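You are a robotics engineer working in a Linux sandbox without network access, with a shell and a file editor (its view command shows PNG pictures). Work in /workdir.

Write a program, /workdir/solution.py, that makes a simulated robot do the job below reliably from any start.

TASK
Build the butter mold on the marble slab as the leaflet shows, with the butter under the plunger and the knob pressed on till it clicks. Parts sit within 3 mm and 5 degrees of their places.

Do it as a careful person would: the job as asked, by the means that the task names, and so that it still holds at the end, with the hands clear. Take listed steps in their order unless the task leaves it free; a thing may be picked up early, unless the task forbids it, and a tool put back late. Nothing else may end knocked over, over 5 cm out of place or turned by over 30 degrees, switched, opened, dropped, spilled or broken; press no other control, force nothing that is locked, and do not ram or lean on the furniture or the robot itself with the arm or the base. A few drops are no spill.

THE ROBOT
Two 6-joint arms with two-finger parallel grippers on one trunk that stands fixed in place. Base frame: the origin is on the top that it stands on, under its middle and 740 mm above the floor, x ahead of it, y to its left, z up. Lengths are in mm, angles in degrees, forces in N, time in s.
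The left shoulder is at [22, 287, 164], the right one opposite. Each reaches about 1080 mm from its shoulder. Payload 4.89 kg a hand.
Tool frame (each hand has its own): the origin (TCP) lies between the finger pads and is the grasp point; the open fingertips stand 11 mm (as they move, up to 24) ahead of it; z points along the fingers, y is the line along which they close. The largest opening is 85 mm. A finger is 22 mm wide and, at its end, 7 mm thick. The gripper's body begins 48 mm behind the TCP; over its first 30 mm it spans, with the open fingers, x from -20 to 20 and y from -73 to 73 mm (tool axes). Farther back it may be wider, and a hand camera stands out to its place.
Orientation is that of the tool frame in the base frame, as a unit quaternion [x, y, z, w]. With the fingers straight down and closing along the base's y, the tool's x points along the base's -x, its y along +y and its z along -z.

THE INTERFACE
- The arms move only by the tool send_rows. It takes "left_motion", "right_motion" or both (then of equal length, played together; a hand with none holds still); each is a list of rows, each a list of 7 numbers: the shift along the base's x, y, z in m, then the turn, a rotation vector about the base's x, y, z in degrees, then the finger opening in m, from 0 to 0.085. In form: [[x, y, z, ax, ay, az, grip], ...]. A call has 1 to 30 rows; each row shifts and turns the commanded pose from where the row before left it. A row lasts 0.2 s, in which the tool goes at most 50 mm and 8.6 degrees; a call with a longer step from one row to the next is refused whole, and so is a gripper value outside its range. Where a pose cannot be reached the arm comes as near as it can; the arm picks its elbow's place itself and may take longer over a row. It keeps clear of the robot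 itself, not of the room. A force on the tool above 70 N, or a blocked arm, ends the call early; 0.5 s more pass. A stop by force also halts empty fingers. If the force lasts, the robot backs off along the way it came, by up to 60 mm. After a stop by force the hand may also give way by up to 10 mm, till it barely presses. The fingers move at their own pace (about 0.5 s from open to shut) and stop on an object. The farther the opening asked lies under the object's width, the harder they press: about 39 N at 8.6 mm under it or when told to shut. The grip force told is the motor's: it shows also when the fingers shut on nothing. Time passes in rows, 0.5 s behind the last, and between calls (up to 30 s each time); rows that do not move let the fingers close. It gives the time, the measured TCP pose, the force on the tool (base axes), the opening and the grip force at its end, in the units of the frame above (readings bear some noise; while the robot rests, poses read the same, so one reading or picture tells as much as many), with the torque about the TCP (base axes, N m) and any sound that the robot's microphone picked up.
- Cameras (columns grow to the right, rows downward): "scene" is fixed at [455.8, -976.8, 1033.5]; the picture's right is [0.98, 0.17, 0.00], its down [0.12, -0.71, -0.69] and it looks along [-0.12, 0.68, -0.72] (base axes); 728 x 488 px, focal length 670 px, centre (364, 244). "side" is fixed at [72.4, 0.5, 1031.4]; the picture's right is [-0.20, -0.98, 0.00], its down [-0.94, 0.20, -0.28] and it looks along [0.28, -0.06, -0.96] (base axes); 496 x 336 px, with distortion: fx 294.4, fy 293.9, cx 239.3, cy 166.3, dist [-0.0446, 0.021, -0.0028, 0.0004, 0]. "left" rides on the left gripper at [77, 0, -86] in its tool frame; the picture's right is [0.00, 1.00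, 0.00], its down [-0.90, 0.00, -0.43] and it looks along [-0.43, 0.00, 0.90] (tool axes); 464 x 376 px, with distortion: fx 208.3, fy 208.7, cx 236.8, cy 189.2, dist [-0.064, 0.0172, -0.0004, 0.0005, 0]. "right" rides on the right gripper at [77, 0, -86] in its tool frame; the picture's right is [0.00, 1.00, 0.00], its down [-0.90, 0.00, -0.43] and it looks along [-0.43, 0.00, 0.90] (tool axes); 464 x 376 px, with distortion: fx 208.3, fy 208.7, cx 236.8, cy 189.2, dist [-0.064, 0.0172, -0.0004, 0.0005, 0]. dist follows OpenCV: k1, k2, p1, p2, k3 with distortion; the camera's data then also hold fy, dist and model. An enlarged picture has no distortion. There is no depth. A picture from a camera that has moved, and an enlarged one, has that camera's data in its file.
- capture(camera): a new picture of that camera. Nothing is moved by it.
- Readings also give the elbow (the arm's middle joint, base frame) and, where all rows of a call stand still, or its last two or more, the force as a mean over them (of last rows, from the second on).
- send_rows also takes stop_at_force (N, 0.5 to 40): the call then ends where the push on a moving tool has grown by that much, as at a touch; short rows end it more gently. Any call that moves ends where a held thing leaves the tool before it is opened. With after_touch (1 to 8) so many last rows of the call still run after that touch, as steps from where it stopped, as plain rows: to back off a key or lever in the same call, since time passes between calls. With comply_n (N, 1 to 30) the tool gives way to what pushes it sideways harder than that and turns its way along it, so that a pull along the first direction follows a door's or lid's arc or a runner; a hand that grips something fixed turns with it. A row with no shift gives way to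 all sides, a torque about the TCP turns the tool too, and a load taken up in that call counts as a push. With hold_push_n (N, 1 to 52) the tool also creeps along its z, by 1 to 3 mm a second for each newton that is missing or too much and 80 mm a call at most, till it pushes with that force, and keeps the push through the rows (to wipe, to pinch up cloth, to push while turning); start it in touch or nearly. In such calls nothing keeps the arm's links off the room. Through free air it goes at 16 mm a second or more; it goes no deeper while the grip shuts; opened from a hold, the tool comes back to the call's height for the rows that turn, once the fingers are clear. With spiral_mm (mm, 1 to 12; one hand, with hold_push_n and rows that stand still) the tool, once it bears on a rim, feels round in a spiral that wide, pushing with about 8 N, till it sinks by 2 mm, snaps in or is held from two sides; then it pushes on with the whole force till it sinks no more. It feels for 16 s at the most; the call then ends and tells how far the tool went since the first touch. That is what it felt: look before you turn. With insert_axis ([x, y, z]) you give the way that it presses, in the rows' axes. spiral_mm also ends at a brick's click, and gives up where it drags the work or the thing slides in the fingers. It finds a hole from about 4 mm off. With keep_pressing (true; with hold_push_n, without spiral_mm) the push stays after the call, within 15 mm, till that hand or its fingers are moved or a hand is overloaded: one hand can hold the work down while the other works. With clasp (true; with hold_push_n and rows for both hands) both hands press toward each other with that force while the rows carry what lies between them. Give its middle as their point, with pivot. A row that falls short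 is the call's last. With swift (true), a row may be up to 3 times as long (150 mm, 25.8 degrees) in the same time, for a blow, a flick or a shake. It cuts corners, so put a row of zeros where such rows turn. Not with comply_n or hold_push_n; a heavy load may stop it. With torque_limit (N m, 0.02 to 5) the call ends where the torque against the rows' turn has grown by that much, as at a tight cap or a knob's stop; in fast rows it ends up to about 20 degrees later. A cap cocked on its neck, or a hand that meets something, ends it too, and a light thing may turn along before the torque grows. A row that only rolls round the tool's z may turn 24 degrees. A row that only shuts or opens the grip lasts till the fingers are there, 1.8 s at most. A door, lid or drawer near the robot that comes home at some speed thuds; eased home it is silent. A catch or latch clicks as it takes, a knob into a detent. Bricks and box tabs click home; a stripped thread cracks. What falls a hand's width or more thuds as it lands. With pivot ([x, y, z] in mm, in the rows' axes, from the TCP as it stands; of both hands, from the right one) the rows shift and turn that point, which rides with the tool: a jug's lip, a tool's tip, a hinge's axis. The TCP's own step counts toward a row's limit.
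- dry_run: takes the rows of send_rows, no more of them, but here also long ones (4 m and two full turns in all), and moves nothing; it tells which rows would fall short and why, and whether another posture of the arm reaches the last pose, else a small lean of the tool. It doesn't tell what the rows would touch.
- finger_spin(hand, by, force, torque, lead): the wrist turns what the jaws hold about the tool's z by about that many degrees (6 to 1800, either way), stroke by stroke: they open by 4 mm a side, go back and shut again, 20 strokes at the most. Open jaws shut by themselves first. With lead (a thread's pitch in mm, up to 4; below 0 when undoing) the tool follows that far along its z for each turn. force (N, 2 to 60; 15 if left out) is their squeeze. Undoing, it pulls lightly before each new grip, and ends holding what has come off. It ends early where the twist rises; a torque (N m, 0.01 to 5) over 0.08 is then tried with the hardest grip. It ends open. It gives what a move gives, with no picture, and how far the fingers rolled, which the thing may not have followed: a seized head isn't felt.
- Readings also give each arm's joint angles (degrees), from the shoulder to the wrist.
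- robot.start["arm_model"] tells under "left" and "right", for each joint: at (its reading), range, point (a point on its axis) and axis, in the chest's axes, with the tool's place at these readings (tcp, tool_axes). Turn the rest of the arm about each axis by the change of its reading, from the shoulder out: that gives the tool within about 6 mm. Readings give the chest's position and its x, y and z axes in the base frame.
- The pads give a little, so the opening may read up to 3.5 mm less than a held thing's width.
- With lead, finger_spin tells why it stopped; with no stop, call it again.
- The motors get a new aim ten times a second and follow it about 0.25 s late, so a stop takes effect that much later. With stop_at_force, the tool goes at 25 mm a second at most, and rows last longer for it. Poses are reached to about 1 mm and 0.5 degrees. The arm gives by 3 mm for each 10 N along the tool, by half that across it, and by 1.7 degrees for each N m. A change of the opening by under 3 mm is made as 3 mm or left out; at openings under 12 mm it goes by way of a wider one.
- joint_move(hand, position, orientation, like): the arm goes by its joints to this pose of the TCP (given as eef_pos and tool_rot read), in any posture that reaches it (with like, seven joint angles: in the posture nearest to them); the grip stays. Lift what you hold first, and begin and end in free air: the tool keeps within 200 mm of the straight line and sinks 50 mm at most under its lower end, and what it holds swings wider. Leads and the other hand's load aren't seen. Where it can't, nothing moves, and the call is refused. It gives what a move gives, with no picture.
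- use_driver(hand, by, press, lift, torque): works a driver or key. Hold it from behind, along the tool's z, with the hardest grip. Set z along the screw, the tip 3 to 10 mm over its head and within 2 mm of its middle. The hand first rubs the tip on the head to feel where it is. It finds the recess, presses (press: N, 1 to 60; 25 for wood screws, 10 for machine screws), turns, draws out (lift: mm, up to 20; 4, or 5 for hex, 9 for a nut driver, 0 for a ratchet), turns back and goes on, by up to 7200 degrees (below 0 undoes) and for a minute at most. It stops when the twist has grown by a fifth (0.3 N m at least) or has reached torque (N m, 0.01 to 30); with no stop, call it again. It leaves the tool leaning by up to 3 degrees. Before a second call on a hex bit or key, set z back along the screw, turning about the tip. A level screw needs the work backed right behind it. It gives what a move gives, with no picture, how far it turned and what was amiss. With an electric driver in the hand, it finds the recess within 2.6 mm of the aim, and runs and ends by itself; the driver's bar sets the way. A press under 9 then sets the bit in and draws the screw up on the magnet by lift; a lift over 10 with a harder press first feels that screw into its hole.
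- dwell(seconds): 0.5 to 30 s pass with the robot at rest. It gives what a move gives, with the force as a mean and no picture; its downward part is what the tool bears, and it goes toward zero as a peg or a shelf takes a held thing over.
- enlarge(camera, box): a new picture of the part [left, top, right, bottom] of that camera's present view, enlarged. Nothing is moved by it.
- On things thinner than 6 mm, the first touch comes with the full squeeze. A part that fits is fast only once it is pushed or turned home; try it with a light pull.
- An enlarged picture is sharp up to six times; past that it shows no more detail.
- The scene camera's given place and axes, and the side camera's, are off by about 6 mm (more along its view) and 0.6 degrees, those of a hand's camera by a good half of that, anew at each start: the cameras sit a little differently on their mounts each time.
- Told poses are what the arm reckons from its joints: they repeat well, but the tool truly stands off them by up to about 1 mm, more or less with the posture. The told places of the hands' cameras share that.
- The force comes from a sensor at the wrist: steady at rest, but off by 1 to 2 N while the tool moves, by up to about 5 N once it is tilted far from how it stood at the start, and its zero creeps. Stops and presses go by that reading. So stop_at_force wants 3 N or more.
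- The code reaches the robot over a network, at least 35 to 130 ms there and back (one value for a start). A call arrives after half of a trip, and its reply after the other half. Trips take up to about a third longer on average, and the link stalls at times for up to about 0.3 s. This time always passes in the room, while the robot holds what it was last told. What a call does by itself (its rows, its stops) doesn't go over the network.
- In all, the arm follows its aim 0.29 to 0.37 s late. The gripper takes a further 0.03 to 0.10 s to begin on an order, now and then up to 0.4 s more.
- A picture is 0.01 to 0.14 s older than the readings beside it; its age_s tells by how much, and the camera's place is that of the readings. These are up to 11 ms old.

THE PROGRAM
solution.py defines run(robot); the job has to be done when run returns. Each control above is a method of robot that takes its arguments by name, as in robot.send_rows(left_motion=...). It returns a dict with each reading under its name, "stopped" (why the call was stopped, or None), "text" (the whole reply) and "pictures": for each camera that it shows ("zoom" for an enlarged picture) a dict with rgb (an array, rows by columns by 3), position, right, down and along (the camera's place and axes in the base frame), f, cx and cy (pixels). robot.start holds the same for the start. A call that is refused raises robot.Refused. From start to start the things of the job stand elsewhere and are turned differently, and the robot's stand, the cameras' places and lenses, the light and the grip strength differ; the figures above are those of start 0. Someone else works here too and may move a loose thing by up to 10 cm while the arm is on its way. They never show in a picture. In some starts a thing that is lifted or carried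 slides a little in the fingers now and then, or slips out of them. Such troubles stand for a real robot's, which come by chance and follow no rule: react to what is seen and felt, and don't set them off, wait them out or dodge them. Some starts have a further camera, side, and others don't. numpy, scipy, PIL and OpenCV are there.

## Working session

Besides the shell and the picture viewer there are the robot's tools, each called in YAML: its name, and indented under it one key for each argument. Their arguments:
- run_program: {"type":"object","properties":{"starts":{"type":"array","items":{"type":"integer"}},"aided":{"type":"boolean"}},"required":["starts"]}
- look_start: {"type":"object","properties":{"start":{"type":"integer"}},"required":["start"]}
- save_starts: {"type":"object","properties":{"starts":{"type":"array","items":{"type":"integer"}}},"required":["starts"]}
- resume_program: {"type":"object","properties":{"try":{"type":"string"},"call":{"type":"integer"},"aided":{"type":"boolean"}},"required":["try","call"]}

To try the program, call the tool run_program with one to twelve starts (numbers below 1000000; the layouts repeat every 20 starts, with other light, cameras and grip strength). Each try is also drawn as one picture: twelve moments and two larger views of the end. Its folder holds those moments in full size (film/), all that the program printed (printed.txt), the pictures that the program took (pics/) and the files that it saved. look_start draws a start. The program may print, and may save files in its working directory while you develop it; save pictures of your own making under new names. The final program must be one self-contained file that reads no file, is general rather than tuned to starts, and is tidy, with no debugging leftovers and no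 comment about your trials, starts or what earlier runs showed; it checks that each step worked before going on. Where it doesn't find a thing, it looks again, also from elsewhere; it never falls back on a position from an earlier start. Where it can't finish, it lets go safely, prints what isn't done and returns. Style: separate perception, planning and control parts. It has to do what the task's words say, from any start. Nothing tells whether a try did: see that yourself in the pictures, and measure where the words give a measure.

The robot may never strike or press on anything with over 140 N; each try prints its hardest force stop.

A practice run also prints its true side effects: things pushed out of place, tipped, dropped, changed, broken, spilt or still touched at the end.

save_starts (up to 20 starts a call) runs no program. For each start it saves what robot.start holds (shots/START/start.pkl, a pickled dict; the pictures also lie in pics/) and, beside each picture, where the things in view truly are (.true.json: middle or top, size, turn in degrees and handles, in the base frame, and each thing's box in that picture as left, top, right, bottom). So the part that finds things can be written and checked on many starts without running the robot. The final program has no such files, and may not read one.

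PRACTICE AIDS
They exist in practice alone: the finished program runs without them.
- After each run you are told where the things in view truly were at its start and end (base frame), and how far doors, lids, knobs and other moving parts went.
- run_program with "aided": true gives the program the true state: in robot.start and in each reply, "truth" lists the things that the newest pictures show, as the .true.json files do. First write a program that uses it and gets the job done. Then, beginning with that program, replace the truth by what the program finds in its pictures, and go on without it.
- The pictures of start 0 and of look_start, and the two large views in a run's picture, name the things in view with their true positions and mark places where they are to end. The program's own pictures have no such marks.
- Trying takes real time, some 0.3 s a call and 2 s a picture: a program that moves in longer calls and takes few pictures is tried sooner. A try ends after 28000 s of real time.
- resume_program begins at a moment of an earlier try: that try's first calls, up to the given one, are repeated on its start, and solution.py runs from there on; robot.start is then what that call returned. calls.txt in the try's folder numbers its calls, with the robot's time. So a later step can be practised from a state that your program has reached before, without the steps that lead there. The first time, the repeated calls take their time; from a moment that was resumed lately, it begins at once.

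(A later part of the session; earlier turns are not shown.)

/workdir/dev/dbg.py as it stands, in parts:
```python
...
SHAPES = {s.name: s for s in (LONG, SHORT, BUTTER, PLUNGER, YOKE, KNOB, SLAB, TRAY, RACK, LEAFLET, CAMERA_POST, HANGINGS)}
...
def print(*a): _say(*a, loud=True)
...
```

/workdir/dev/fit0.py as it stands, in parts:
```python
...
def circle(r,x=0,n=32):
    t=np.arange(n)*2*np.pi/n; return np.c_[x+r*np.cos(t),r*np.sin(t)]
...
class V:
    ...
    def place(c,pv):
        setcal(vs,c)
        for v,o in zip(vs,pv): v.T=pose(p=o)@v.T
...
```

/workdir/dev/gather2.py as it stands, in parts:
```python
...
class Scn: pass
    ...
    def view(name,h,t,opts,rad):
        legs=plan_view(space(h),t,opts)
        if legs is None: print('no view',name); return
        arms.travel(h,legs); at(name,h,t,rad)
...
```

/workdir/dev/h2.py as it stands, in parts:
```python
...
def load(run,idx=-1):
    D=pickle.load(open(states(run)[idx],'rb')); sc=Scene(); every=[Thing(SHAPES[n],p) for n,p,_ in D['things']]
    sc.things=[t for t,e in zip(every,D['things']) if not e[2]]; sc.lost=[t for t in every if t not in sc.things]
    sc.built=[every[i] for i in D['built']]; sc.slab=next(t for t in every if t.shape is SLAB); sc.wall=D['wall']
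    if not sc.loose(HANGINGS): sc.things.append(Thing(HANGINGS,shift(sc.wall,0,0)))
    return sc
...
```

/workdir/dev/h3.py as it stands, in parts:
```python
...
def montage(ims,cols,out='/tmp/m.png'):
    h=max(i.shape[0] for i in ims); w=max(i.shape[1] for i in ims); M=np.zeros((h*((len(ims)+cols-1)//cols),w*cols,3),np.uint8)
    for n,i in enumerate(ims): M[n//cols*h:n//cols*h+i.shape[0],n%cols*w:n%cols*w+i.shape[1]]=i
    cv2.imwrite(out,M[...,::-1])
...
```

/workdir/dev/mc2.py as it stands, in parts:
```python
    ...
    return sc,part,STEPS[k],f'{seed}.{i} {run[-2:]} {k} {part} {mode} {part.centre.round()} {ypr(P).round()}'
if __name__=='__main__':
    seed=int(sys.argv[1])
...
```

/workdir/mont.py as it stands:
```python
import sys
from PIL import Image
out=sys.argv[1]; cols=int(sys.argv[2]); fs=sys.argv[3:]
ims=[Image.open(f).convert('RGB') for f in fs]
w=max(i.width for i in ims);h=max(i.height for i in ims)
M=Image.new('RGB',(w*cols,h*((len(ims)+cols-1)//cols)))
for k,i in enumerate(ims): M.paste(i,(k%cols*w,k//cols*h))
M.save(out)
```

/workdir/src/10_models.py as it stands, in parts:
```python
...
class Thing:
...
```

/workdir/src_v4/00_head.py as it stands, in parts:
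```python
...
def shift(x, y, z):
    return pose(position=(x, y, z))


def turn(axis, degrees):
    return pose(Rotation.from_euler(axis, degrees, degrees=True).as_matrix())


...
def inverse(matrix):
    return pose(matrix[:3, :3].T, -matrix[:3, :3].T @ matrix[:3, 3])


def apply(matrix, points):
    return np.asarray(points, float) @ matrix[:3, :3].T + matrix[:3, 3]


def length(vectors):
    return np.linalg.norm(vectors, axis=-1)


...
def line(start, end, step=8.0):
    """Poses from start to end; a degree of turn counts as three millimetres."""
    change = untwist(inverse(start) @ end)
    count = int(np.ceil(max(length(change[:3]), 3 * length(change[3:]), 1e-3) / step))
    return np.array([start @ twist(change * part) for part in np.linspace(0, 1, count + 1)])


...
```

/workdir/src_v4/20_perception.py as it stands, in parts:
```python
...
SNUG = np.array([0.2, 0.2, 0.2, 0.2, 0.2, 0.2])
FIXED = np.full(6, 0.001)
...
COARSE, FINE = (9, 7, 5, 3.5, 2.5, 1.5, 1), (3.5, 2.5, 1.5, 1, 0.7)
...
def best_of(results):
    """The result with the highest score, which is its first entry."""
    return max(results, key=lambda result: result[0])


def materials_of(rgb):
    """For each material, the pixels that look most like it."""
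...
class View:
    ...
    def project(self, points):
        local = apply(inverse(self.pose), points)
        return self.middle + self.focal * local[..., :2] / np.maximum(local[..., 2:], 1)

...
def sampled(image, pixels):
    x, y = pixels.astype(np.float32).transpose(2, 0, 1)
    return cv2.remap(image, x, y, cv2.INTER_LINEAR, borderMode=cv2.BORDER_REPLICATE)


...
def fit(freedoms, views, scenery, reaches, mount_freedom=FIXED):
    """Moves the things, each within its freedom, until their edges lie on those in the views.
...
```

```bash
cd /workdir; cat dev/dbg.py; cat dev/h3.py; cat dev/h2.py; ls runs/044_start83; cat summ.py
```

```text
# ---- development aids (not part of the final program) ----
import pickle, time, traceback
np.set_printoptions(precision=2, suppress=True, linewidth=170)
DBG = dict(n=0, b=None, calls=0, base=0, out=open('log.txt', 'w'))
SHAPES = {s.name: s for s in (LONG, SHORT, BUTTER, PLUNGER, YOKE, KNOB, SLAB, TRAY, RACK, LEAFLET, CAMERA_POST, HANGINGS)}
def _overlay(v, things, scenery):
    im = np.clip(v.rgb * 1.2, 0, 255).astype(np.uint8)
    for t in things:
        m = match_edges(t, v, scenery, 1.0)
        if m is None: continue
        good = (m.weights > .3) & (abs(m.offsets) < max(.7, 1 / v.scale(t.centre)))
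        for p, g in zip(v.project(apply(t.pose, m.marks)), good):
            cv2.circle(im, tuple(p.round().astype(int).tolist()), 0, (0, 255, 255) if g else (255, 0, 255), 2)
    return cv2.copyMakeBorder(im, 0, max(0, 384 - im.shape[0]), 0, max(0, 464 - im.shape[1]), 0)[:384, :464]
def _save(tag, views, things, scenery):
    DBG['n'] += 1
    cv2.imwrite(f"o{DBG['n']:03d}_{tag.replace(' ', '_')}.jpg", np.hstack([_overlay(v, things, scenery) for v in views])[..., ::-1])
    return DBG['n']
def _say(*a, loud=False):
    head = f"[{DBG['calls'] + DBG['base']:3d} {DBG['b'].arms.reading['clock']:5.0f}]"
    _print(head, *a, file=DBG['out'], flush=True)
    if loud: _print(head, *a)
_print = print
def print(*a): _say(*a, loud=True)
def _wrap(owner, name, after):
    inner = owner[name] if isinstance(owner, dict) else getattr(owner, name)
    def outer(*a, **k):
        t0 = time.process_time(); DBG['depth'] = DBG.get('depth', 0) + 1
        try: r = inner(*a, **k)
        finally: DBG['depth'] -= 1
        DBG['dt'] = time.process_time() - t0
        after(r, *a, **k); return r
    if isinstance(owner, dict): owner[name] = outer
    else: setattr(owner, name, outer)
def _ypr(T): return Rotation.from_matrix(T[:3, :3]).as_euler('ZYX', degrees=True).round(1)
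def _fitted(r, t, g, v, s, *f):
    import sys
    if sys._getframe(2).f_code.co_name != 'measure':
        _say(f"  fit {t} {r:.2f}", t.centre.round(1), _ypr(t.pose), '#', _save(f'fit_{t}', v, [t], s), f"{DBG['dt']:.1f}s", sys._getframe(2).f_code.co_name)
_wrap(globals(), 'best_fit', _fitted)
def _agree(r, t, v, s): DBG['views'] = v
_wrap(globals(), 'agreement', _agree)
def _measured(r, b, part, target, *g, **k):
    _say(f"  measure {part} {r:.2f} off", untwist(inverse(part.nearest(target)) @ part.pose), '#', _save(f'm_{part}', DBG['views'], b.scene.mold + [part], b.scene.things), f"{DBG['dt']:.1f}s", _truth(part))
_wrap(Surveyor, 'measure', _measured)
def _F(a, h): return np.array(a.reading[h + '_contact_force'])
_wrap(Arms, 'feel', lambda r, a, h, g, f, p=0: _say('  feel', h, 'stop' if r else 'free', 'left', (g[:3, 3] - a.tool(h)[:3, 3]).round(2), 'F', _F(a, h), '' if 'as was asked' in (a.reading['stopped'] or 'as was asked') else a.reading['stopped']))
_wrap(globals(), 'fit_mount', lambda r, t, v, s: _say(f'  mount {r[0]:.2f}', t.centre, _ypr(t.pose), untwist(r[1]), '#', _save('mount', v, [t], s), f"{DBG['dt']:.1f}s"))
_wrap(Arms, 'push', lambda r, a, h, f, **k: _say('  push', h, f, k, a.tool(h)[:3, 3], 'F', _F(a, h), a.reading['stopped'] or ''))
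_wrap(Arms, 'set_fingers', lambda r, a, h, o: o < 84 and _say('  fingers', h, round(o, 1), 'gap', a.gap(h), 'N', a.reading[h + '_gripper_force']))
_wrap(globals(), 'plan_pick', lambda r, sc, p, g: _say('plan_pick', r and (r[0].hand, str(r[0].load), r[1].tool[:3, 3].round(), 'lean', int(angle(r[1].tool[:3, 2], -UP)), 'open', r[1].opening, 'reared' * int(r[1].other.tool[2, 3] > 400), 'handovers', len(r[2].handovers), 'seat lean', int(angle(r[2].way.tool[:3, 2], -UP))), f"{DBG['dt']:.1f}s"))
_wrap(Arms, 'ease_in', lambda r, a, h: _say('  ease', h, a.tool(h)[:3, 3], 'F', _F(a, h), (a.reading['stopped'] or '')[22:90]))
_wrap(Arms, 'spiral', lambda r, a, h: _say('  spiral', h, a.tool(h)[:3, 3], 'F', _F(a, h), (a.reading['stopped'] or '')[22:90]))
_wrap(Builder, 'drag', lambda r, b, p, t: _say('DRAG', p, p.centre, len(t), t[0]))
_wrap(Builder, 'hand_over', lambda r, b, h: _say('HANDOVER done'))
_wrap(Surveyor, 'inspect_level', lambda r, e, p: _say('  level', p, untwist(inverse(p.nearest(e.scene.slab.pose @ STEPS[4].place)) @ p.pose), _truth(p)))
def _looked(r, e, hand, *a): DBG['last_view'] = r
_wrap(Surveyor, 'look', _looked)
def _dump(r, e, p):
    v = DBG['last_view']; n = _save('level', [v], e.scene.mold + [p], e.scene.things)
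    pickle.dump(dict(rgb=v.rgb.astype(np.float16), mounted=v.mounted, focal=v.focal, middle=v.middle, things=[(str(t), t.pose) for t in e.scene.mold + [p]], truth=DBG.get('truth')), open(f'level_{n}.pkl', 'wb'))
_wrap(Surveyor, 'inspect_level', _dump)
def _truth(part):
    T = {t['name']: t for t in DBG.get('truth') or []}
    if part.shape is BUTTER and 'cold butter block' in T and 'marble slab' in T:
        return 'TRUE', turn('z', -heading(part.pose))[:3, :3] @ (np.array(T['cold butter block']['centre']) - T['marble slab']['centre'])
    return ''
_wrap(globals(), 'plan_view', lambda r, s, *a: (r is None or DBG['dt'] > 4) and _say('plan_view', s.stance.hand, r is not None, f"{DBG['dt']:.1f}s"))
_wrap(globals(), 'gone_from', lambda r, v, t, s: r and _say('gone', [str(x) for x in r], '#', _save('gone', [v], r, s), loud=True))
def _state(b):
    sc = b.scene; every = sc.things + sc.lost
    S = dict(things=[(str(t), t.pose, t in sc.lost) for t in every], built=[every.index(t) for t in sc.built], wall=sc.wall, gains=b.eyes.gains, mounts=b.eyes.mounts, asked=b.arms.asked,
             lenses={h: dict(f=l['f'], cx=l['cx'], cy=l['cy'], shape=l['rgb'].shape) for h, l in b.eyes.lenses.items() if h in HANDS}, call=DBG['calls'] + DBG['base'])
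    pickle.dump(S, open(f"state_{S['call']}.pkl", 'wb')); _say('STATE', len(sc.built), 'built')
_wrap(Surveyor, 'survey', lambda r, e: _state(DBG['b']))
_wrap(Builder, 'advance', lambda r, b, step: _state(b))
class _Spy:
    def __init__(s, r): s.r = r; s.start = dict(r.start); s.start.setdefault('pictures', {}); s.Refused = r.Refused
    def __getattr__(s, n):
        def call(**k):
            DBG['calls'] += 1; r = getattr(s.r, n)(**k); DBG['text'] = r['text']; DBG['truth'] = r.get('truth') or DBG.get('truth')
            extra = [l for l in r['text'].splitlines() if any(w in l.lower() for w in ('sound', 'snap', 'click', 'thud', 'heard', 'short', 'slip', 'touch')) and not l.startswith('stopped')]
            if extra or (r.get('stopped') and 'stop_at_force' not in k and 'spiral_mm' not in k): _say('      >>', n, r.get('stopped'), extra)
            return r
        return call
_init = Builder.__init__
def _new(s, r):
    _init(s, r); DBG['b'] = s
    if 'RESUME' in globals():
        S = pickle.loads(RESUME); sc = s.scene; every = [Thing(SHAPES[n], p) for n, p, _ in S['things']]
        sc.things = [t for t, e in zip(every, S['things']) if not e[2]]; sc.lost = [t for t in every if t not in sc.things]
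        sc.built = [every[i] for i in S['built']]; sc.slab = next(t for t in every if t.shape is SLAB); sc.wall = S['wall']
        s.eyes.gains, s.eyes.mounts, s.arms.asked, DBG['base'] = S['gains'], S['mounts'], S['asked'], S['call']
        s.eyes.lenses = {h: dict(l, rgb=np.zeros(l['shape'])) for h, l in S['lenses'].items()}
        s.eyes.survey = lambda: None
Builder.__init__ = _new
_run = run
def run(robot):
    try: _run(_Spy(robot)); _say('END built', len(DBG['b'].scene.built), loud=True)
    except Exception: _print(traceback.format_exc())
from h2 import *
import json
def pic(run,n):
    J=json.load(open(f'/workdir/runs/{run}/pics/{n:03d}_zoom.json')); J['rgb']=cv2.imread(f'/workdir/runs/{run}/pics/{n:03d}_zoom.png')[...,::-1].copy(); J['n']=n
    axes=np.array([J['right'],J['down'],J['along']]).T
    J['pose']=pose(Rotation.from_matrix(axes).as_matrix(),J['position'])
    return J
def pics(run): return sorted(int(os.path.basename(f)[:-9]) for f in glob.glob(f'/workdir/runs/{run}/pics/*_zoom.png'))
def truth(start):
    T=[]
    for c in ('scene','side','left','right'):
        f=f'/workdir/shots/{start}/pics/000_{c}.true.json'
        if os.path.exists(f): T+=json.load(open(f))['things']
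    return T
def true_slab(start):
    t=next(t for t in truth(start) if t['name']=='marble slab'); return shift(*t['centre'][:2],0)@turn('z',t['yaw'])
def overlay(v,things,scenery):
    im=np.clip(v.rgb*1.2,0,255).astype(np.uint8)
    for t in things:
        m=match_edges(t,v,scenery,1.0)
        if m is None: continue
        good=(m.weights>.3)&(abs(m.offsets)<max(.7,1/v.scale(t.centre)))
        for p,g in zip(v.project(apply(t.pose,m.marks)),good): cv2.circle(im,tuple(p.round().astype(int).tolist()),0,(0,255,255) if g else (255,0,255),2)
    return cv2.copyMakeBorder(im,0,max(0,384-im.shape[0]),0,max(0,464-im.shape[1]),0)[:384,:464]
def montage(ims,cols,out='/tmp/m.png'):
    h=max(i.shape[0] for i in ims); w=max(i.shape[1] for i in ims); M=np.zeros((h*((len(ims)+cols-1)//cols),w*cols,3),np.uint8)
    for n,i in enumerate(ims): M[n//cols*h:n//cols*h+i.shape[0],n%cols*w:n%cols*w+i.shape[1]]=i
    cv2.imwrite(out,M[...,::-1])
def by_call(run):
    calls=[int(l.split()[0]) for l in open(f'/workdir/runs/{run}/calls.txt') if 'enlarge' in l]
    return dict(zip(calls,pics(run)))
import sys,pickle,glob,time,re,os; _d=f'/tmp/sol{os.getpid()}'; os.system(f'mkdir -p {_d}; cat /workdir/src/[0-9]*.py > {_d}/solution.py'); sys.path.insert(0,_d)
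from solution import *
import solution as S
np.set_printoptions(precision=2,suppress=True,linewidth=170)
SHAPES = {s.name: s for s in (LONG, SHORT, BUTTER, PLUNGER, YOKE, KNOB, SLAB, TRAY, RACK, LEAFLET, CAMERA_POST, HANGINGS)}
def states(run): return sorted(glob.glob(f'/workdir/runs/{run}/state_*.pkl'),key=lambda f:int(f.split('_')[-1][:-4]))
def load(run,idx=-1):
    D=pickle.load(open(states(run)[idx],'rb')); sc=Scene(); every=[Thing(SHAPES[n],p) for n,p,_ in D['things']]
    sc.things=[t for t,e in zip(every,D['things']) if not e[2]]; sc.lost=[t for t in every if t not in sc.things]
    sc.built=[every[i] for i in D['built']]; sc.slab=next(t for t in every if t.shape is SLAB); sc.wall=D['wall']
    if not sc.loose(HANGINGS): sc.things.append(Thing(HANGINGS,shift(sc.wall,0,0)))
    return sc
def put(thing,centre,ypr):
    thing.pose=shift(*centre)@pose(Rotation.from_euler('ZYX',ypr,degrees=True).as_matrix())@shift(*-thing.shape.centre)
def ypr(T): return Rotation.from_matrix(T[:3, :3]).as_euler('ZYX', degrees=True).round(1)
calls.txt
film
film.png
level_52.pkl
level_53.pkl
level_54.pkl
log.txt
o001_fit_slab.jpg
o002_mount.jpg
o003_mount.jpg
o004_fit_long_board.jpg
o005_fit_long_board.jpg
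o006_fit_long_board.jpg
o007_fit_short_board.jpg
o008_fit_short_board.jpg
o009_fit_short_board.jpg
o010_fit_short_board.jpg
o011_fit_butter.jpg
o012_fit_plunger.jpg
o013_fit_yoke.jpg
o014_fit_yoke.jpg
o015_fit_knob.jpg
o016_fit_rack.jpg
o017_fit_tray.jpg
o018_fit_long_board.jpg
o019_fit_long_board.jpg
o020_fit_slab.jpg
o021_m_long_board.jpg
o022_m_long_board.jpg
o023_m_long_board.jpg
o024_m_long_board.jpg
o025_m_long_board.jpg
o026_fit_long_board.jpg
o027_fit_long_board.jpg
o028_fit_slab.jpg
o029_m_long_board.jpg
o030_m_long_board.jpg
o031_m_long_board.jpg
o032_fit_short_board.jpg
o033_fit_short_board.jpg
o034_fit_slab.jpg
o035_m_short_board.jpg
o036_m_short_board.jpg
o037_m_short_board.jpg
o038_fit_short_board.jpg
o039_fit_short_board.jpg
o040_fit_slab.jpg
o041_fit_slab.jpg
o042_m_short_board.jpg
o043_m_short_board.jpg
o044_m_short_board.jpg
o045_fit_butter.jpg
o046_fit_butter.jpg
o047_fit_slab.jpg
o048_fit_slab.jpg
o049_m_butter.jpg
o050_m_butter.jpg
o051_m_butter.jpg
o052_level.jpg
o053_level.jpg
o054_level.jpg
o055_fit_plunger.jpg
o056_fit_plunger.jpg
o057_fit_slab.jpg
o058_m_plunger.jpg
o059_m_plunger.jpg
o060_m_plunger.jpg
o061_fit_yoke.jpg
o062_fit_yoke.jpg
o063_gone.jpg
o064_fit_yoke.jpg
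o065_fit_yoke.jpg
o066_fit_yoke.jpg
o067_fit_slab.jpg
o068_fit_slab.jpg
o069_m_yoke.jpg
o070_m_yoke.jpg
o071_m_yoke.jpg
o072_fit_knob.jpg
o073_fit_knob.jpg
o074_fit_slab.jpg
o075_m_knob.jpg
o076_m_knob.jpg
o077_m_knob.jpg
o078_m_knob.jpg
pics
printed.txt
solution.py
state_120.pkl
state_152.pkl
state_183.pkl
state_243.pkl
state_271.pkl
state_320.pkl
state_349.pkl
state_52.pkl
state_87.pkl
import json,glob,pickle
for s in range(20):
    d=pickle.load(open(f'shots/{s}/start.pkl','rb'))
    print('== start',s,list(d['pictures']),d['left_eef_pos'],d['right_eef_pos'],d['chest position'])
    seen={}
    for f in glob.glob(f'shots/{s}/pics/*.true.json'):
        for t in json.load(open(f))['things']:
            seen[(t['name'],tuple(t['centre']))]=t
    for k in sorted(seen):
        t=seen[k]
        print('  ',t['name'],[int(x) for x in t['centre']],[int(x) for x in t['size']],t['yaw'],t['tilt'],t['foot_top_z'],{a:b for a,b in t.items() if a not in('name','centre','size','yaw','tilt','foot_top_z','box')} or '')
```

```bash
cd /workdir; grep -n "level\|drag\|Drag" runs/044_start8[3689]/log.txt | cut -c1-260 | head -60; cat runs/044_start83/printed.txt | tail -20
```

```text
runs/044_start83/log.txt:107:[217   456]   level butter [-0.52 -2.32  0.    0.    0.   -0.05] 
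runs/044_start83/log.txt:113:[230   486]   level butter [-0.52 -1.69  0.    0.    0.   -0.29] 
runs/044_start83/log.txt:119:[243   516]   level butter [-0.78  0.84  0.    0.    0.    0.13] 
runs/044_start86/log.txt:125:[253   538]   level butter [ 0.46  2.71  0.   -0.   -0.   -0.22] 
runs/044_start86/log.txt:131:[266   568]   level butter [ 0.64  1.66  0.   -0.   -0.   -0.2 ] 
runs/044_start86/log.txt:137:[279   598]   level butter [ 0.71  1.56  0.   -0.   -0.   -0.23] 
runs/044_start88/log.txt:105:[215   463]   level butter [ 0.39 -2.1   0.    0.   -0.    0.42] 
runs/044_start88/log.txt:111:[228   491]   level butter [ 0.21 -1.8   0.    0.    0.    0.37] 
runs/044_start88/log.txt:117:[241   520]   level butter [0.09 0.68 0.   0.   0.   0.28] 
runs/044_start89/log.txt:116:[230   483]   level butter [ 0.04  2.32  0.   -0.    0.   -0.2 ] 
runs/044_start89/log.txt:122:[243   513]   level butter [-0.16 -2.43  0.   -0.    0.    0.04] 
runs/044_start89/log.txt:128:[256   543]   level butter [-0.38 -1.3   0.   -0.    0.   -0.68] 
[288   625] Trying again: the fingers did not close on the yoke.
[291   629] gone ['yoke'] # 63
[362   792] The butter mold is built.
[362   792] END built 8
```

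```bash
cd /workdir; sed -n 92,121p runs/044_start83/log.txt | cut -c1-220; echo; sed -n 112,139p runs/044_start86/log.txt | cut -c1-220; python3 mont.py /tmp/m.png 3 runs/044_start83/o05[234]_level.jpg runs/044_start86/o*_level.jpg runs/044_start89/o*_level.jpg
```

```text
[192   390]   fit butter 0.98 [ 393.3 -165.2   23.7] [102.1  -0.1  -0. ] # 45 0.7s locate
[192   390] plan_pick ('right', 'butter', array([ 393., -165.,   47.]), 'lean', 0, 'open', 68, '', 'handovers', 0, 'seat lean', 0) 0.3s
[193   393]   fingers right 68 gap 68.0 N 0.1
[195   399]   fit butter 0.96 [ 393.4 -164.9   23.8] [102.1  -0.2   0. ] # 46 0.1s confirm_unmoved
[196   403]   feel right free left [ 1.76 -0.4   0.22] F [ 0.6 -0.1  0.1] 
[197   405]   fingers right 42.5 gap 44.8 N 10.2
[201   423]   fit slab 0.59 [315.3  25.2  14. ] [102.2  -0.   -0. ] # 47 0.5s confirm_slab
[201   423]   fit slab 0.60 [298.4  21.7  14. ] [102.3  -0.   -0. ] # 48 1.6s locate
[203   423]   measure butter 0.84 off [ -0.39   1.56 108.2   -1.09  -0.37  -0.06] # 49 0.9s 
[204   429]   feel right free left [ 0.35 -0.5  -0.44] F [ 0.1  0.3 -1.4] 
[206   429]   measure butter 0.75 off [ 0.67 -0.35 56.26 -1.4  -0.04 -0.32] # 50 1.4s 
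[207   432]   feel right free left [ 0.56 -0.32 -0.31] F [ 0.2  0.7 -1. ] 
[208   435]   feel right free left [-0.05 -0.45 -0.91] F [ 0.3  0.2 -1.2] 
[209   436]   fingers right 68 gap 68.3 N 0.0
[212   439]   measure butter 0.75 off [ 0.68 -1.9   0.    0.    0.    0.06] # 51 1.9s 
[217   456]   level butter [-0.52 -2.32  0.    0.    0.   -0.05] 
[219   462]   fingers right 20 gap 19.7 N 0.0
[221   468]   feel right free left [-0.58 -0.08 -0.58] F [-0.4 -0.2 -0.2] 
[222   471]   feel right stop left [-0.88 -0.48 -6.58] F [0.1 0.6 0.8] 
[224   474]   feel right free left [-1.28  0.22 -0.8 ] F [1.3 0.7 1.9] 
[226   476] DRAG butter [316.62  25.02  43.  ] 1 [-2.38  0.02 -0.  ]
[230   486]   level butter [-0.52 -1.69  0.    0.    0.   -0.29] 
[232   491]   fingers right 20 gap 20.0 N 0.1
[234   498]   feel right free left [0.21 0.59 0.32] F [ 0.3  0.7 -0.3] 
[235   500]   feel right stop left [ 0.01  0.29 -6.48] F [ 0.3 -0.1  1.7] 
[237   503]   feel right free left [-0.56  0.35 -0.9 ] F [2.1 0.6 3. ] 
[239   505] DRAG butter [315.91  24.89  43.  ] 1 [-1.76  0.15 -0.  ]
[243   516]   level butter [-0.78  0.84  0.    0.    0.    0.13] 
[243   516] STATE 5 built
[250   530]   fit plunger 0.94 [ 366.4 -338.6   41.2] [139.9  -0.1   0. ] # 55 0.9s locate

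[229   481]   measure butter 0.85 off [  0.21   1.64 103.06  -1.02  -0.24  -0.03] # 63 0.9s 
[229   481] Trying again: the butter has slid in the fingers.
[233   498]   fit slab 0.69 [287.7  88.8  14. ] [95.1  0.  -0. ] # 64 0.5s confirm_slab
[233   498]   fit slab 0.71 [287.2  89.6  14. ] [95.  0. -0.] # 65 1.4s locate
[235   498]   measure butter 0.77 off [  0.81  -0.9  104.52   1.41   0.47  -2.63] # 66 1.5s 
[237   507]   feel right free left [-0.46  0.38  0.2 ] F [ 0.4 -0.4 -0.1] 
[239   507]   measure butter 0.75 off [ 0.03 -0.66 54.97  0.95  0.02  2.37] # 67 1.5s 
[240   510]   feel right free left [0.37 0.11 0.62] F [-0.3 -0.1  0.2] 
[242   510]   measure butter 0.73 off [ 0.02  0.11 55.55  0.56 -0.16 -0.1 ] # 68 1.4s 
[243   512]   feel right free left [ 0.21 -0.07  0.84] F [ 0.1  0.  -0.3] 
[244   516]   feel right free left [-0.43  0.54  0.61] F [ 0.7  0.1 -0.2] 
[245   518]   fingers right 64.8 gap 64.4 N 0.0
[248   520]   measure butter 0.75 off [ 0.3   2.29  0.   -0.   -0.   -0.21] # 69 1.0s 
[253   538]   level butter [ 0.46  2.71  0.   -0.   -0.   -0.22] 
[255   544]   fingers left 20 gap 20.0 N 0.0
[257   550]   feel left free left [ 0.12  0.81 -0.08] F [0.9 0.9 0.6] 
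[258   553]   feel left stop left [ 0.12  0.01 -6.68] F [0.6 0.  1.1] 
[260   556]   feel left free left [-0.54  0.92 -0.8 ] F [1.4 1.  2. ] 
[262   558] DRAG butter [288.22  87.91  43.  ] 1 [-2.74  0.22 -0.  ]
[266   568]   level butter [ 0.64  1.66  0.   -0.   -0.   -0.2 ] 
[268   574]   fingers left 20 gap 19.6 N 0.0
[270   580]   feel left free left [-0.3   1.04  0.12] F [0.5 0.6 0.9] 
[271   582]   feel left stop left [-0.6   1.24 -6.98] F [0.7 0.5 1.2] 
[273   585]   feel left free left [-1.01  0.59 -0.4 ] F [1.8 0.4 3.5] 
[275   588] DRAG butter [288.7   88.24  43.  ] 1 [-1.71  0.49 -0.  ]
[279   598]   level butter [ 0.71  1.56  0.   -0.   -0.   -0.23] 
[281   604]   fingers right 20 gap 19.6 N 0.1
[283   610]   feel right free left [1.21 0.66 0.22] F [ 0.4 -0.1  1. ] 
```

View /tmp/m.png

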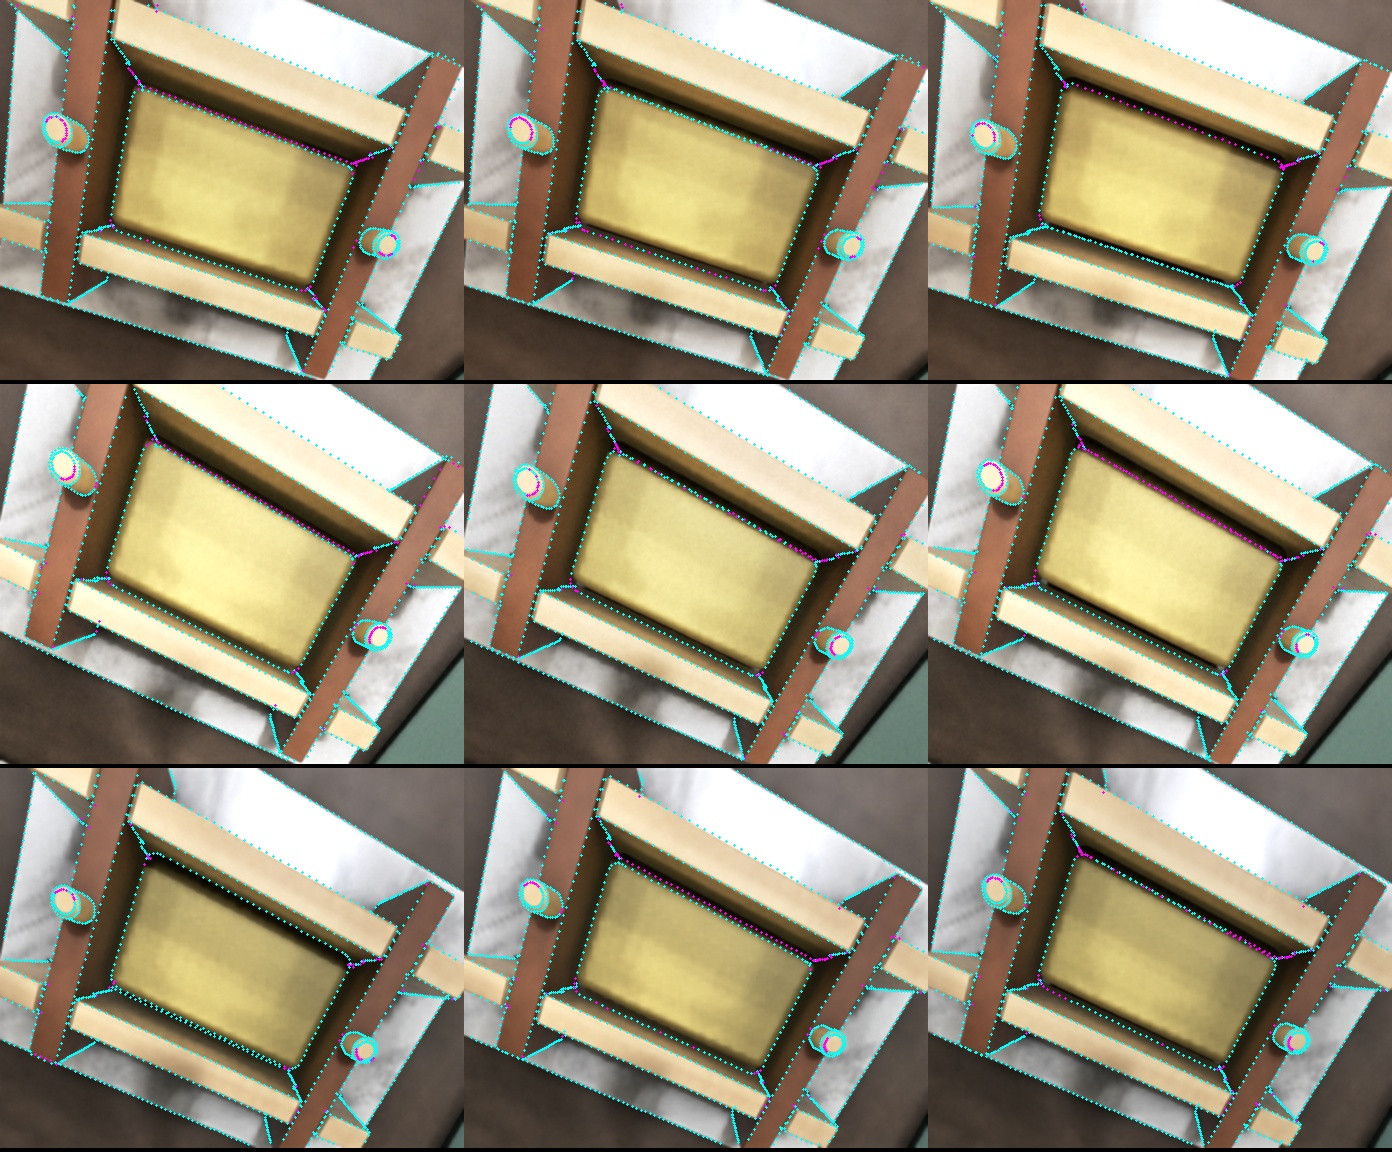

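```bash
cd /workdir; ls runs/*/level_*.pkl | wc -l; grep -h "TRUE" runs/*/log.txt | head -30; python3 - <<'E'
import pickle,glob
n=0
for f in sorted(glob.glob('runs/*/level_*.pkl')):
    d=pickle.load(open(f,'rb'))
    if d['truth']:
        print(f,[ (t['name'],t['centre'],t['yaw']) for t in d['truth'] if t['name'] in('cold butter block','marble slab')])
E
ls runs/044_start83/film; cat runs/044_start83/calls.txt | sed -n 210,220p | cut -c1-300
```

```text
77
[285   690]   measure butter 0.84 off [  2.77   0.62 109.74  -0.7   -0.04  -0.15] # 15 0.6s ('TRUE', array([  2.98,  -0.35, 138.  ]))
[288   694]   measure butter 0.84 off [-0.28 -0.82 55.93 -1.33  0.16  0.06] # 16 1.0s ('TRUE', array([-0.12, -0.99, 85.  ]))
[294   703]   measure butter 0.67 off [ 1.11  2.44 -0.   -0.   -0.    0.24] # 17 0.7s ('TRUE', array([ 0.12,  0.99, 29.  ]))
[311   748]   level butter [ 0.71  1.66 -0.   -0.   -0.    2.91] ('TRUE', array([-0.17, -0.99, 29.  ]))
[326   788]   level butter [-0.1   0.57 -0.   -0.   -0.    0.41] ('TRUE', array([-0.13, -0.99, 29.  ]))
[132   242] TRUE SLAB [324.93  62.29  14.  ] [97.1 -0.   0. ]
[202   414] TRUE SLAB [324.98  62.45  14.  ] [97.1 -0.  -0. ]
[314   674] TRUE SLAB [324.74  62.51  13.99] [97.2 -0.  -0. ]
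00_0s.png
01_28s.png
02_62s.png
03_108s.png
04_144s.png
05_184s.png
06_232s.png
07_290s.png
08_365s.png
09_516s.png
10_643s.png
11_792s.png
210 438.8 s send_rows
211 438.9 s enlarge
212 438.9 s enlarge
213 444.9 s send_rows
214 446.2 s send_rows
215 452.6 s send_rows
216 456.4 s send_rows
217 456.4 s enlarge
218 460.7 s send_rows
219 462.2 s send_rows
220 466.0 s send_rows
```

```bash
cd /workdir/dev; export OMP_NUM_THREADS=1; cat > lv.py <<'E'
from h3 import *
class V(View):
    def __init__(s,d):
        s.mounted=s.pose=d['mounted']; s.screens=[]; s.focal=d['focal']; s.middle=d['middle']; s.rgb=d['rgb'].astype(np.float32); s.size=np.array(s.rgb.shape[1::-1]); s.masks=materials_of(s.rgb)
def loadlv(f):
    d=pickle.load(open(f,'rb')); v=V(d); things=[Thing(SHAPES[n],p) for n,p in d['things']]
    return v,things
def refit(v,things):
    fit({things[0]:FIXED,**dict.fromkeys(things[1:-1],SNUG)},[v],things,FINE+(0.7,))
def rect(v,frame,z,k=4,X=62,Y=44):
    xs=np.arange(-X,X+.01,1/k); ys=np.arange(-Y,Y+.01,1/k)
    P=np.dstack([*np.meshgrid(xs,ys),np.full((len(ys),len(xs)),z)])
    return sampled(v.rgb,v.project(apply(frame,P))),xs,ys
def frame_of(things):
    f=things[0].pose
    if f[0,1]<0: f=f@turn('z',180)   # y toward +x of base
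    return f
if __name__=='__main__':
    fs=[f for r in sys.argv[1:] for f in sorted(glob.glob(f'/workdir/runs/{r}/level_*.pkl'))]
    ims=[]
    for f in fs:
        v,th=loadlv(f); refit(v,th); fr=frame_of(th)
        im,xs,ys=rect(v,fr,56.5); im=np.clip(255*(im/220).clip(0,1)**.6,0,255).astype(np.uint8).copy()
        for hx,hy,c in((42,24,(255,0,0)),(45,27,(0,0,255))):
            for sx in(-1,1):
                for t in(-.8,0,.8):
                    cv2.circle(im,(int((sx*hx+62)*4),int((t*hy+44)*4)),1,c,-1); cv2.circle(im,(int((t*hx+62)*4),int((sx*hy+44)*4)),1,c,-1)
        e=apply(inverse(fr),v.eye); b=apply(inverse(fr),th[-1].centre)
        cv2.putText(im,f"{f.split('/')[-2][-2:]} eye{e.round()} fit{b[:2].round(1)}",(2,14),0,.45,(0,255,0),1); ims.append(im)
    montage(ims,3)
E
python3 lv.py 044_start83 044_start86 044_start89
```

```text
(no output)
```

View /tmp/m.png

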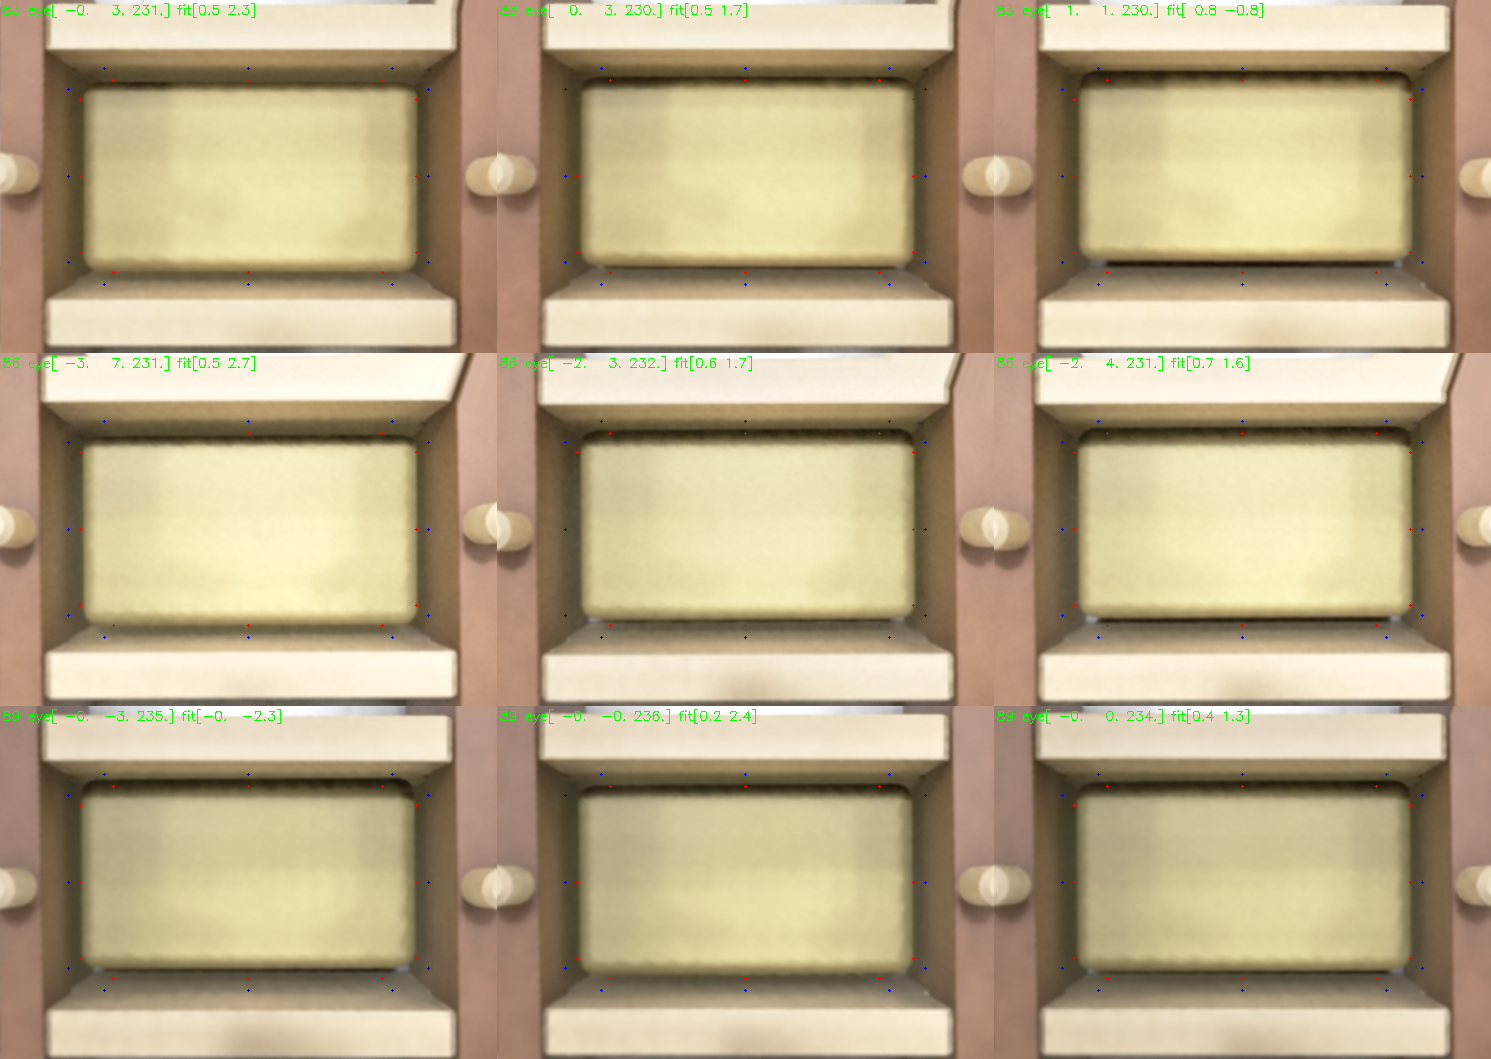

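```bash
cd /workdir/dev; export OMP_NUM_THREADS=1; cat > lv2.py <<'E'
from lv import *
def outline_search(view, place, half, z):
    steps=np.arange(-50,50.01,0.25); res=[]
    for yaw in np.arange(-6,6.1,0.75):
        fr=place@turn('z',yaw)
        P=np.dstack([*np.meshgrid(steps,steps),np.full((len(steps),)*2,z)])
        im=np.log(sampled(view.rgb,view.project(apply(fr,P)))+10)
        score,off=1,[]
        for axis,(h,other) in enumerate((half,half[::-1])):
            prof=np.compress(abs(steps)<other-5,im,axis).mean(axis)
            g=length(np.gradient(prof,axis=0))
            c=np.arange(-5,5.01,.25)
            both=np.interp(c-h,steps,g)*np.interp(c+h,steps,g)
            score*=both.max(); off.append(c[both.argmax()])
        res.append((score,fr@shift(*off,0),yaw))
    return best_of(res)
if __name__=='__main__':
    fs=[f for r in sys.argv[1:] for f in sorted(glob.glob(f'/workdir/runs/{r}/level_*.pkl'))]
    ims=[]
    for f in fs:
        v,th=loadlv(f); refit(v,th); fr=frame_of(th)
        t0=time.time(); s,p,yaw=outline_search(v,fr,(42.1,24.05),54)
        im,xs,ys=rect(v,fr,54,k=3,X=54,Y=36); im=np.clip(255*(im/220).clip(0,1)**.6,0,255).astype(np.uint8).copy()
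        rel=inverse(fr)@p
        for sx in(-1,1):
            for t in(-.8,0,.8):
                for q in((sx*42,t*24,0),(t*42,sx*24,0)):
                    x,y,_=apply(rel,q); cv2.circle(im,(int(round((x+54)*3)),int(round((y+36)*3))),1,(255,0,0),-1)
        b=apply(inverse(fr),th[-1].centre)
        cv2.putText(im,f"{f.split('/')[-2][-2:]} old{b[:2].round(1)} new{rel[:2,3].round(1)} {yaw}",(2,12),0,.4,(0,0,255),1); ims.append(im)
        print(f.split('/')[-2:],'old',b[:2].round(1),'new',rel[:2,3].round(1),yaw,f'{s:.2g} {time.time()-t0:.2f}s')
    montage(ims,5)
E
python3 lv2.py '044_*'
```

```text
['044_start80', 'level_53.pkl'] old [ 0.  -0.6] new [-0.  -0.5] -0.75 0.0072 0.24s
['044_start81', 'level_69.pkl'] old [-1.1 -0.3] new [-1.  -0.2] -1.5 0.014 0.25s
['044_start82', 'level_57.pkl'] old [ 0.2 -1.6] new [ 0.2 -1.5] 0.0 0.024 0.25s
['044_start82', 'level_58.pkl'] old [ 0.3 -1.5] new [ 0.2 -1.5] 0.0 0.018 0.25s
['044_start83', 'level_52.pkl'] old [0.5 2.3] new [0.5 2.2] 0.0 0.0046 0.25s
['044_start83', 'level_53.pkl'] old [0.5 1.7] new [ 0.5 -1.3] 0.0 0.016 0.23s
['044_start83', 'level_54.pkl'] old [ 0.8 -0.8] new [ 0.8 -2.7] 0.0 0.036 0.23s
['044_start84', 'level_75.pkl'] old [ 0.1 -1.6] new [ 0.  -1.5] 0.0 0.0088 0.24s
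['044_start84', 'level_76.pkl'] old [ 0.  -0.8] new [ 0.  -0.8] 0.0 0.0064 0.27s
['044_start85', 'level_56.pkl'] old [0.7 2.2] new [ 0.8 -0.5] 0.0 0.012 0.24s
['044_start85', 'level_57.pkl'] old [0.1 1.4] new [ 0.2 -1.8] 0.0 0.032 0.24s
['044_start86', 'level_70.pkl'] old [0.5 2.7] new [0.5 2.5] 0.0 0.0086 0.25s
['044_start86', 'level_71.pkl'] old [0.6 1.7] new [ 0.8 -1.5] 0.0 0.017 0.26s
['044_start86', 'level_72.pkl'] old [0.7 1.6] new [ 0.8 -2. ] 0.0 0.028 0.25s
['044_start87', 'level_49.pkl'] old [0.4 1.3] new [0.5 0.5] 0.75 0.0035 0.24s
['044_start88', 'level_50.pkl'] old [-0.4  2.1] new [-0.3  2. ] 0.75 0.0067 0.25s
['044_start88', 'level_51.pkl'] old [-0.2  1.8] new [-0.2 -1.8] 0.75 0.029 0.25s
['044_start88', 'level_52.pkl'] old [-0.1 -0.7] new [ 0.  -2.5] 0.75 0.047 0.26s
['044_start89', 'level_60.pkl'] old [-0.  -2.3] new [-0.  -2.2] 0.0 0.018 0.23s
['044_start89', 'level_61.pkl'] old [0.2 2.4] new [ 0.2 -0.7] 0.0 0.0043 0.24s
['044_start89', 'level_62.pkl'] old [0.4 1.3] new [ 0.2 -1.8] 0.0 0.012 0.25s
```

View /tmp/m.png

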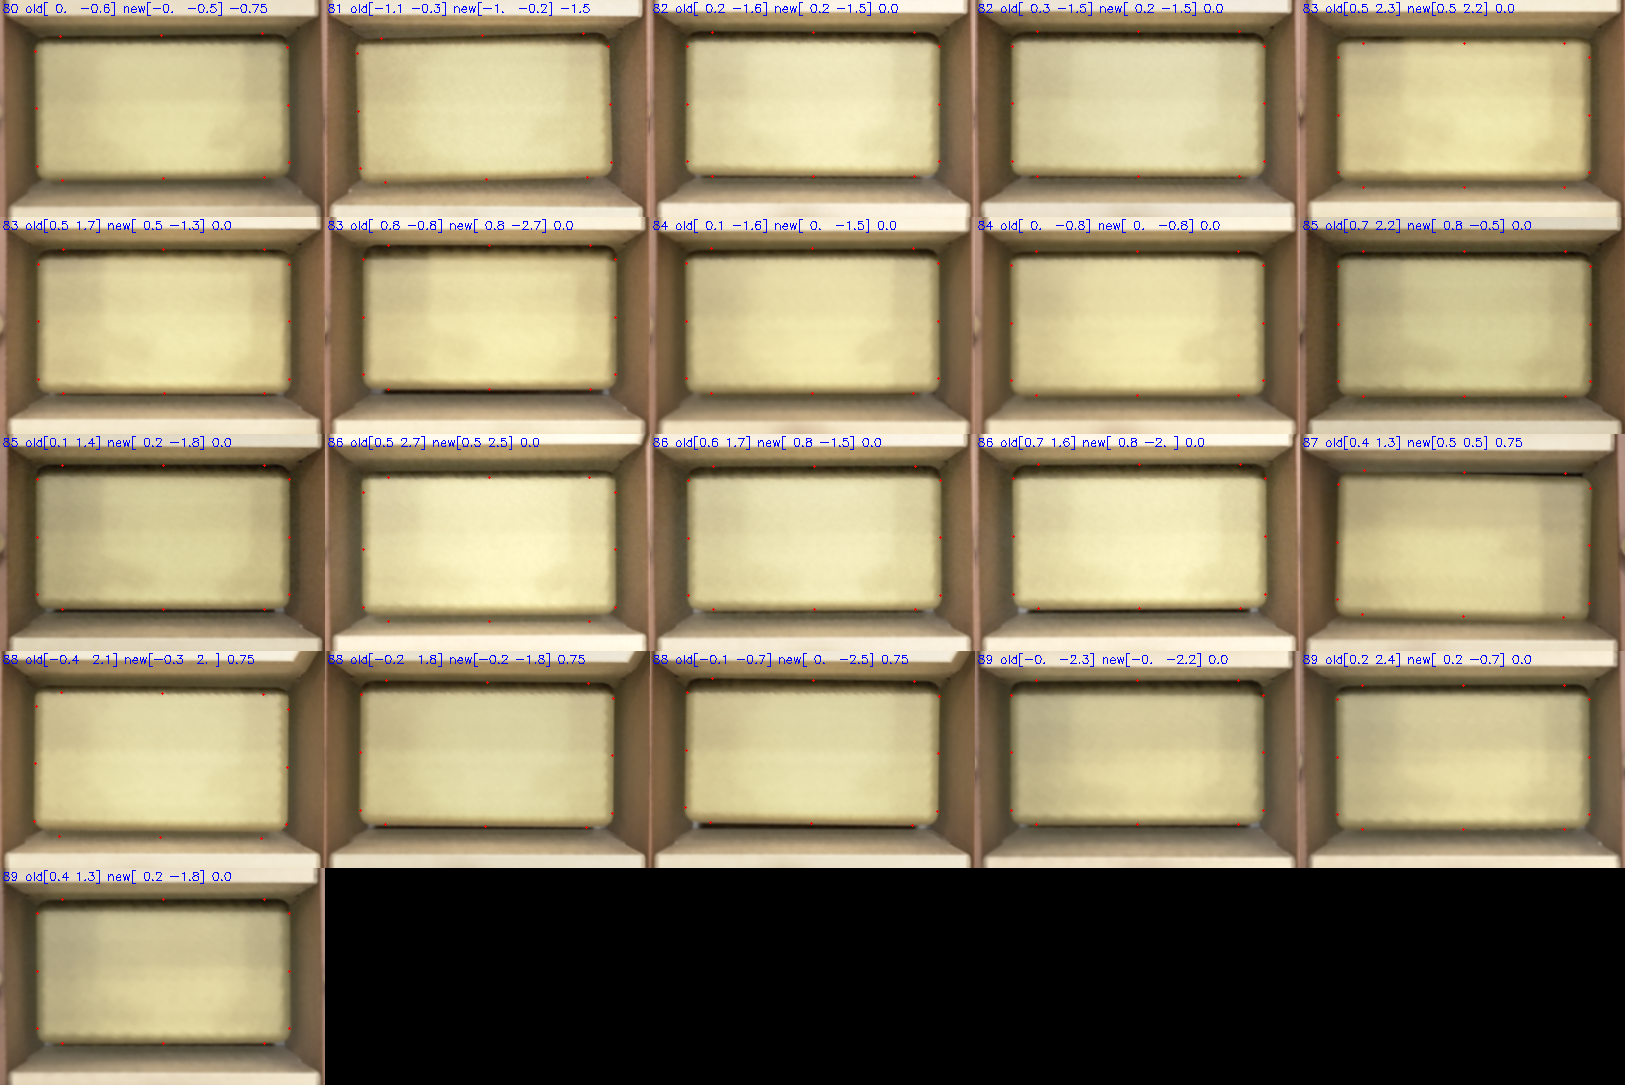

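```bash
cd /workdir/dev; export OMP_NUM_THREADS=1; python3 -c "import matplotlib" ; cat > lv3.py <<'E'
from lv import *
fs=[f for r in sys.argv[1:] for f in sorted(glob.glob(f'/workdir/runs/{r}/level_*.pkl'))]
ims=[]
for f in fs:
    v,th=loadlv(f); refit(v,th); fr=frame_of(th)
    im,xs,ys=rect(v,fr,54,k=6,X=30,Y=32)
    p=im.mean(1); L=np.log(p+3)
    C=np.full((260,len(ys),3),255,np.uint8)
    for y in(-27,-24,24,27): cv2.line(C,(int((y+32)*6),0),(int((y+32)*6),260),(200,200,200))
    for val,c in((L[:,1]/6,(0,0,0)),((L[:,1]-L[:,2])/1.3,(230,160,0)),((L[:,0]-L[:,1])/1.3,(255,0,0))):
        cv2.polylines(C,[np.c_[np.arange(len(ys)),(255-val*250)].astype(np.int32)],False,c)
    cv2.putText(C,f[-22:],(100,250),0,.4,(0,0,255),1); ims.append(C)
montage(ims,4)
E
python3 lv3.py 044_start83 044_start86 044_start88 044_start89 044_start87 044_start85 044_start80
```

```text
Traceback (most recent call last):
  File "<string>", line 1, in <module>
    import matplotlib
ModuleNotFoundError: No module named 'matplotlib'
```

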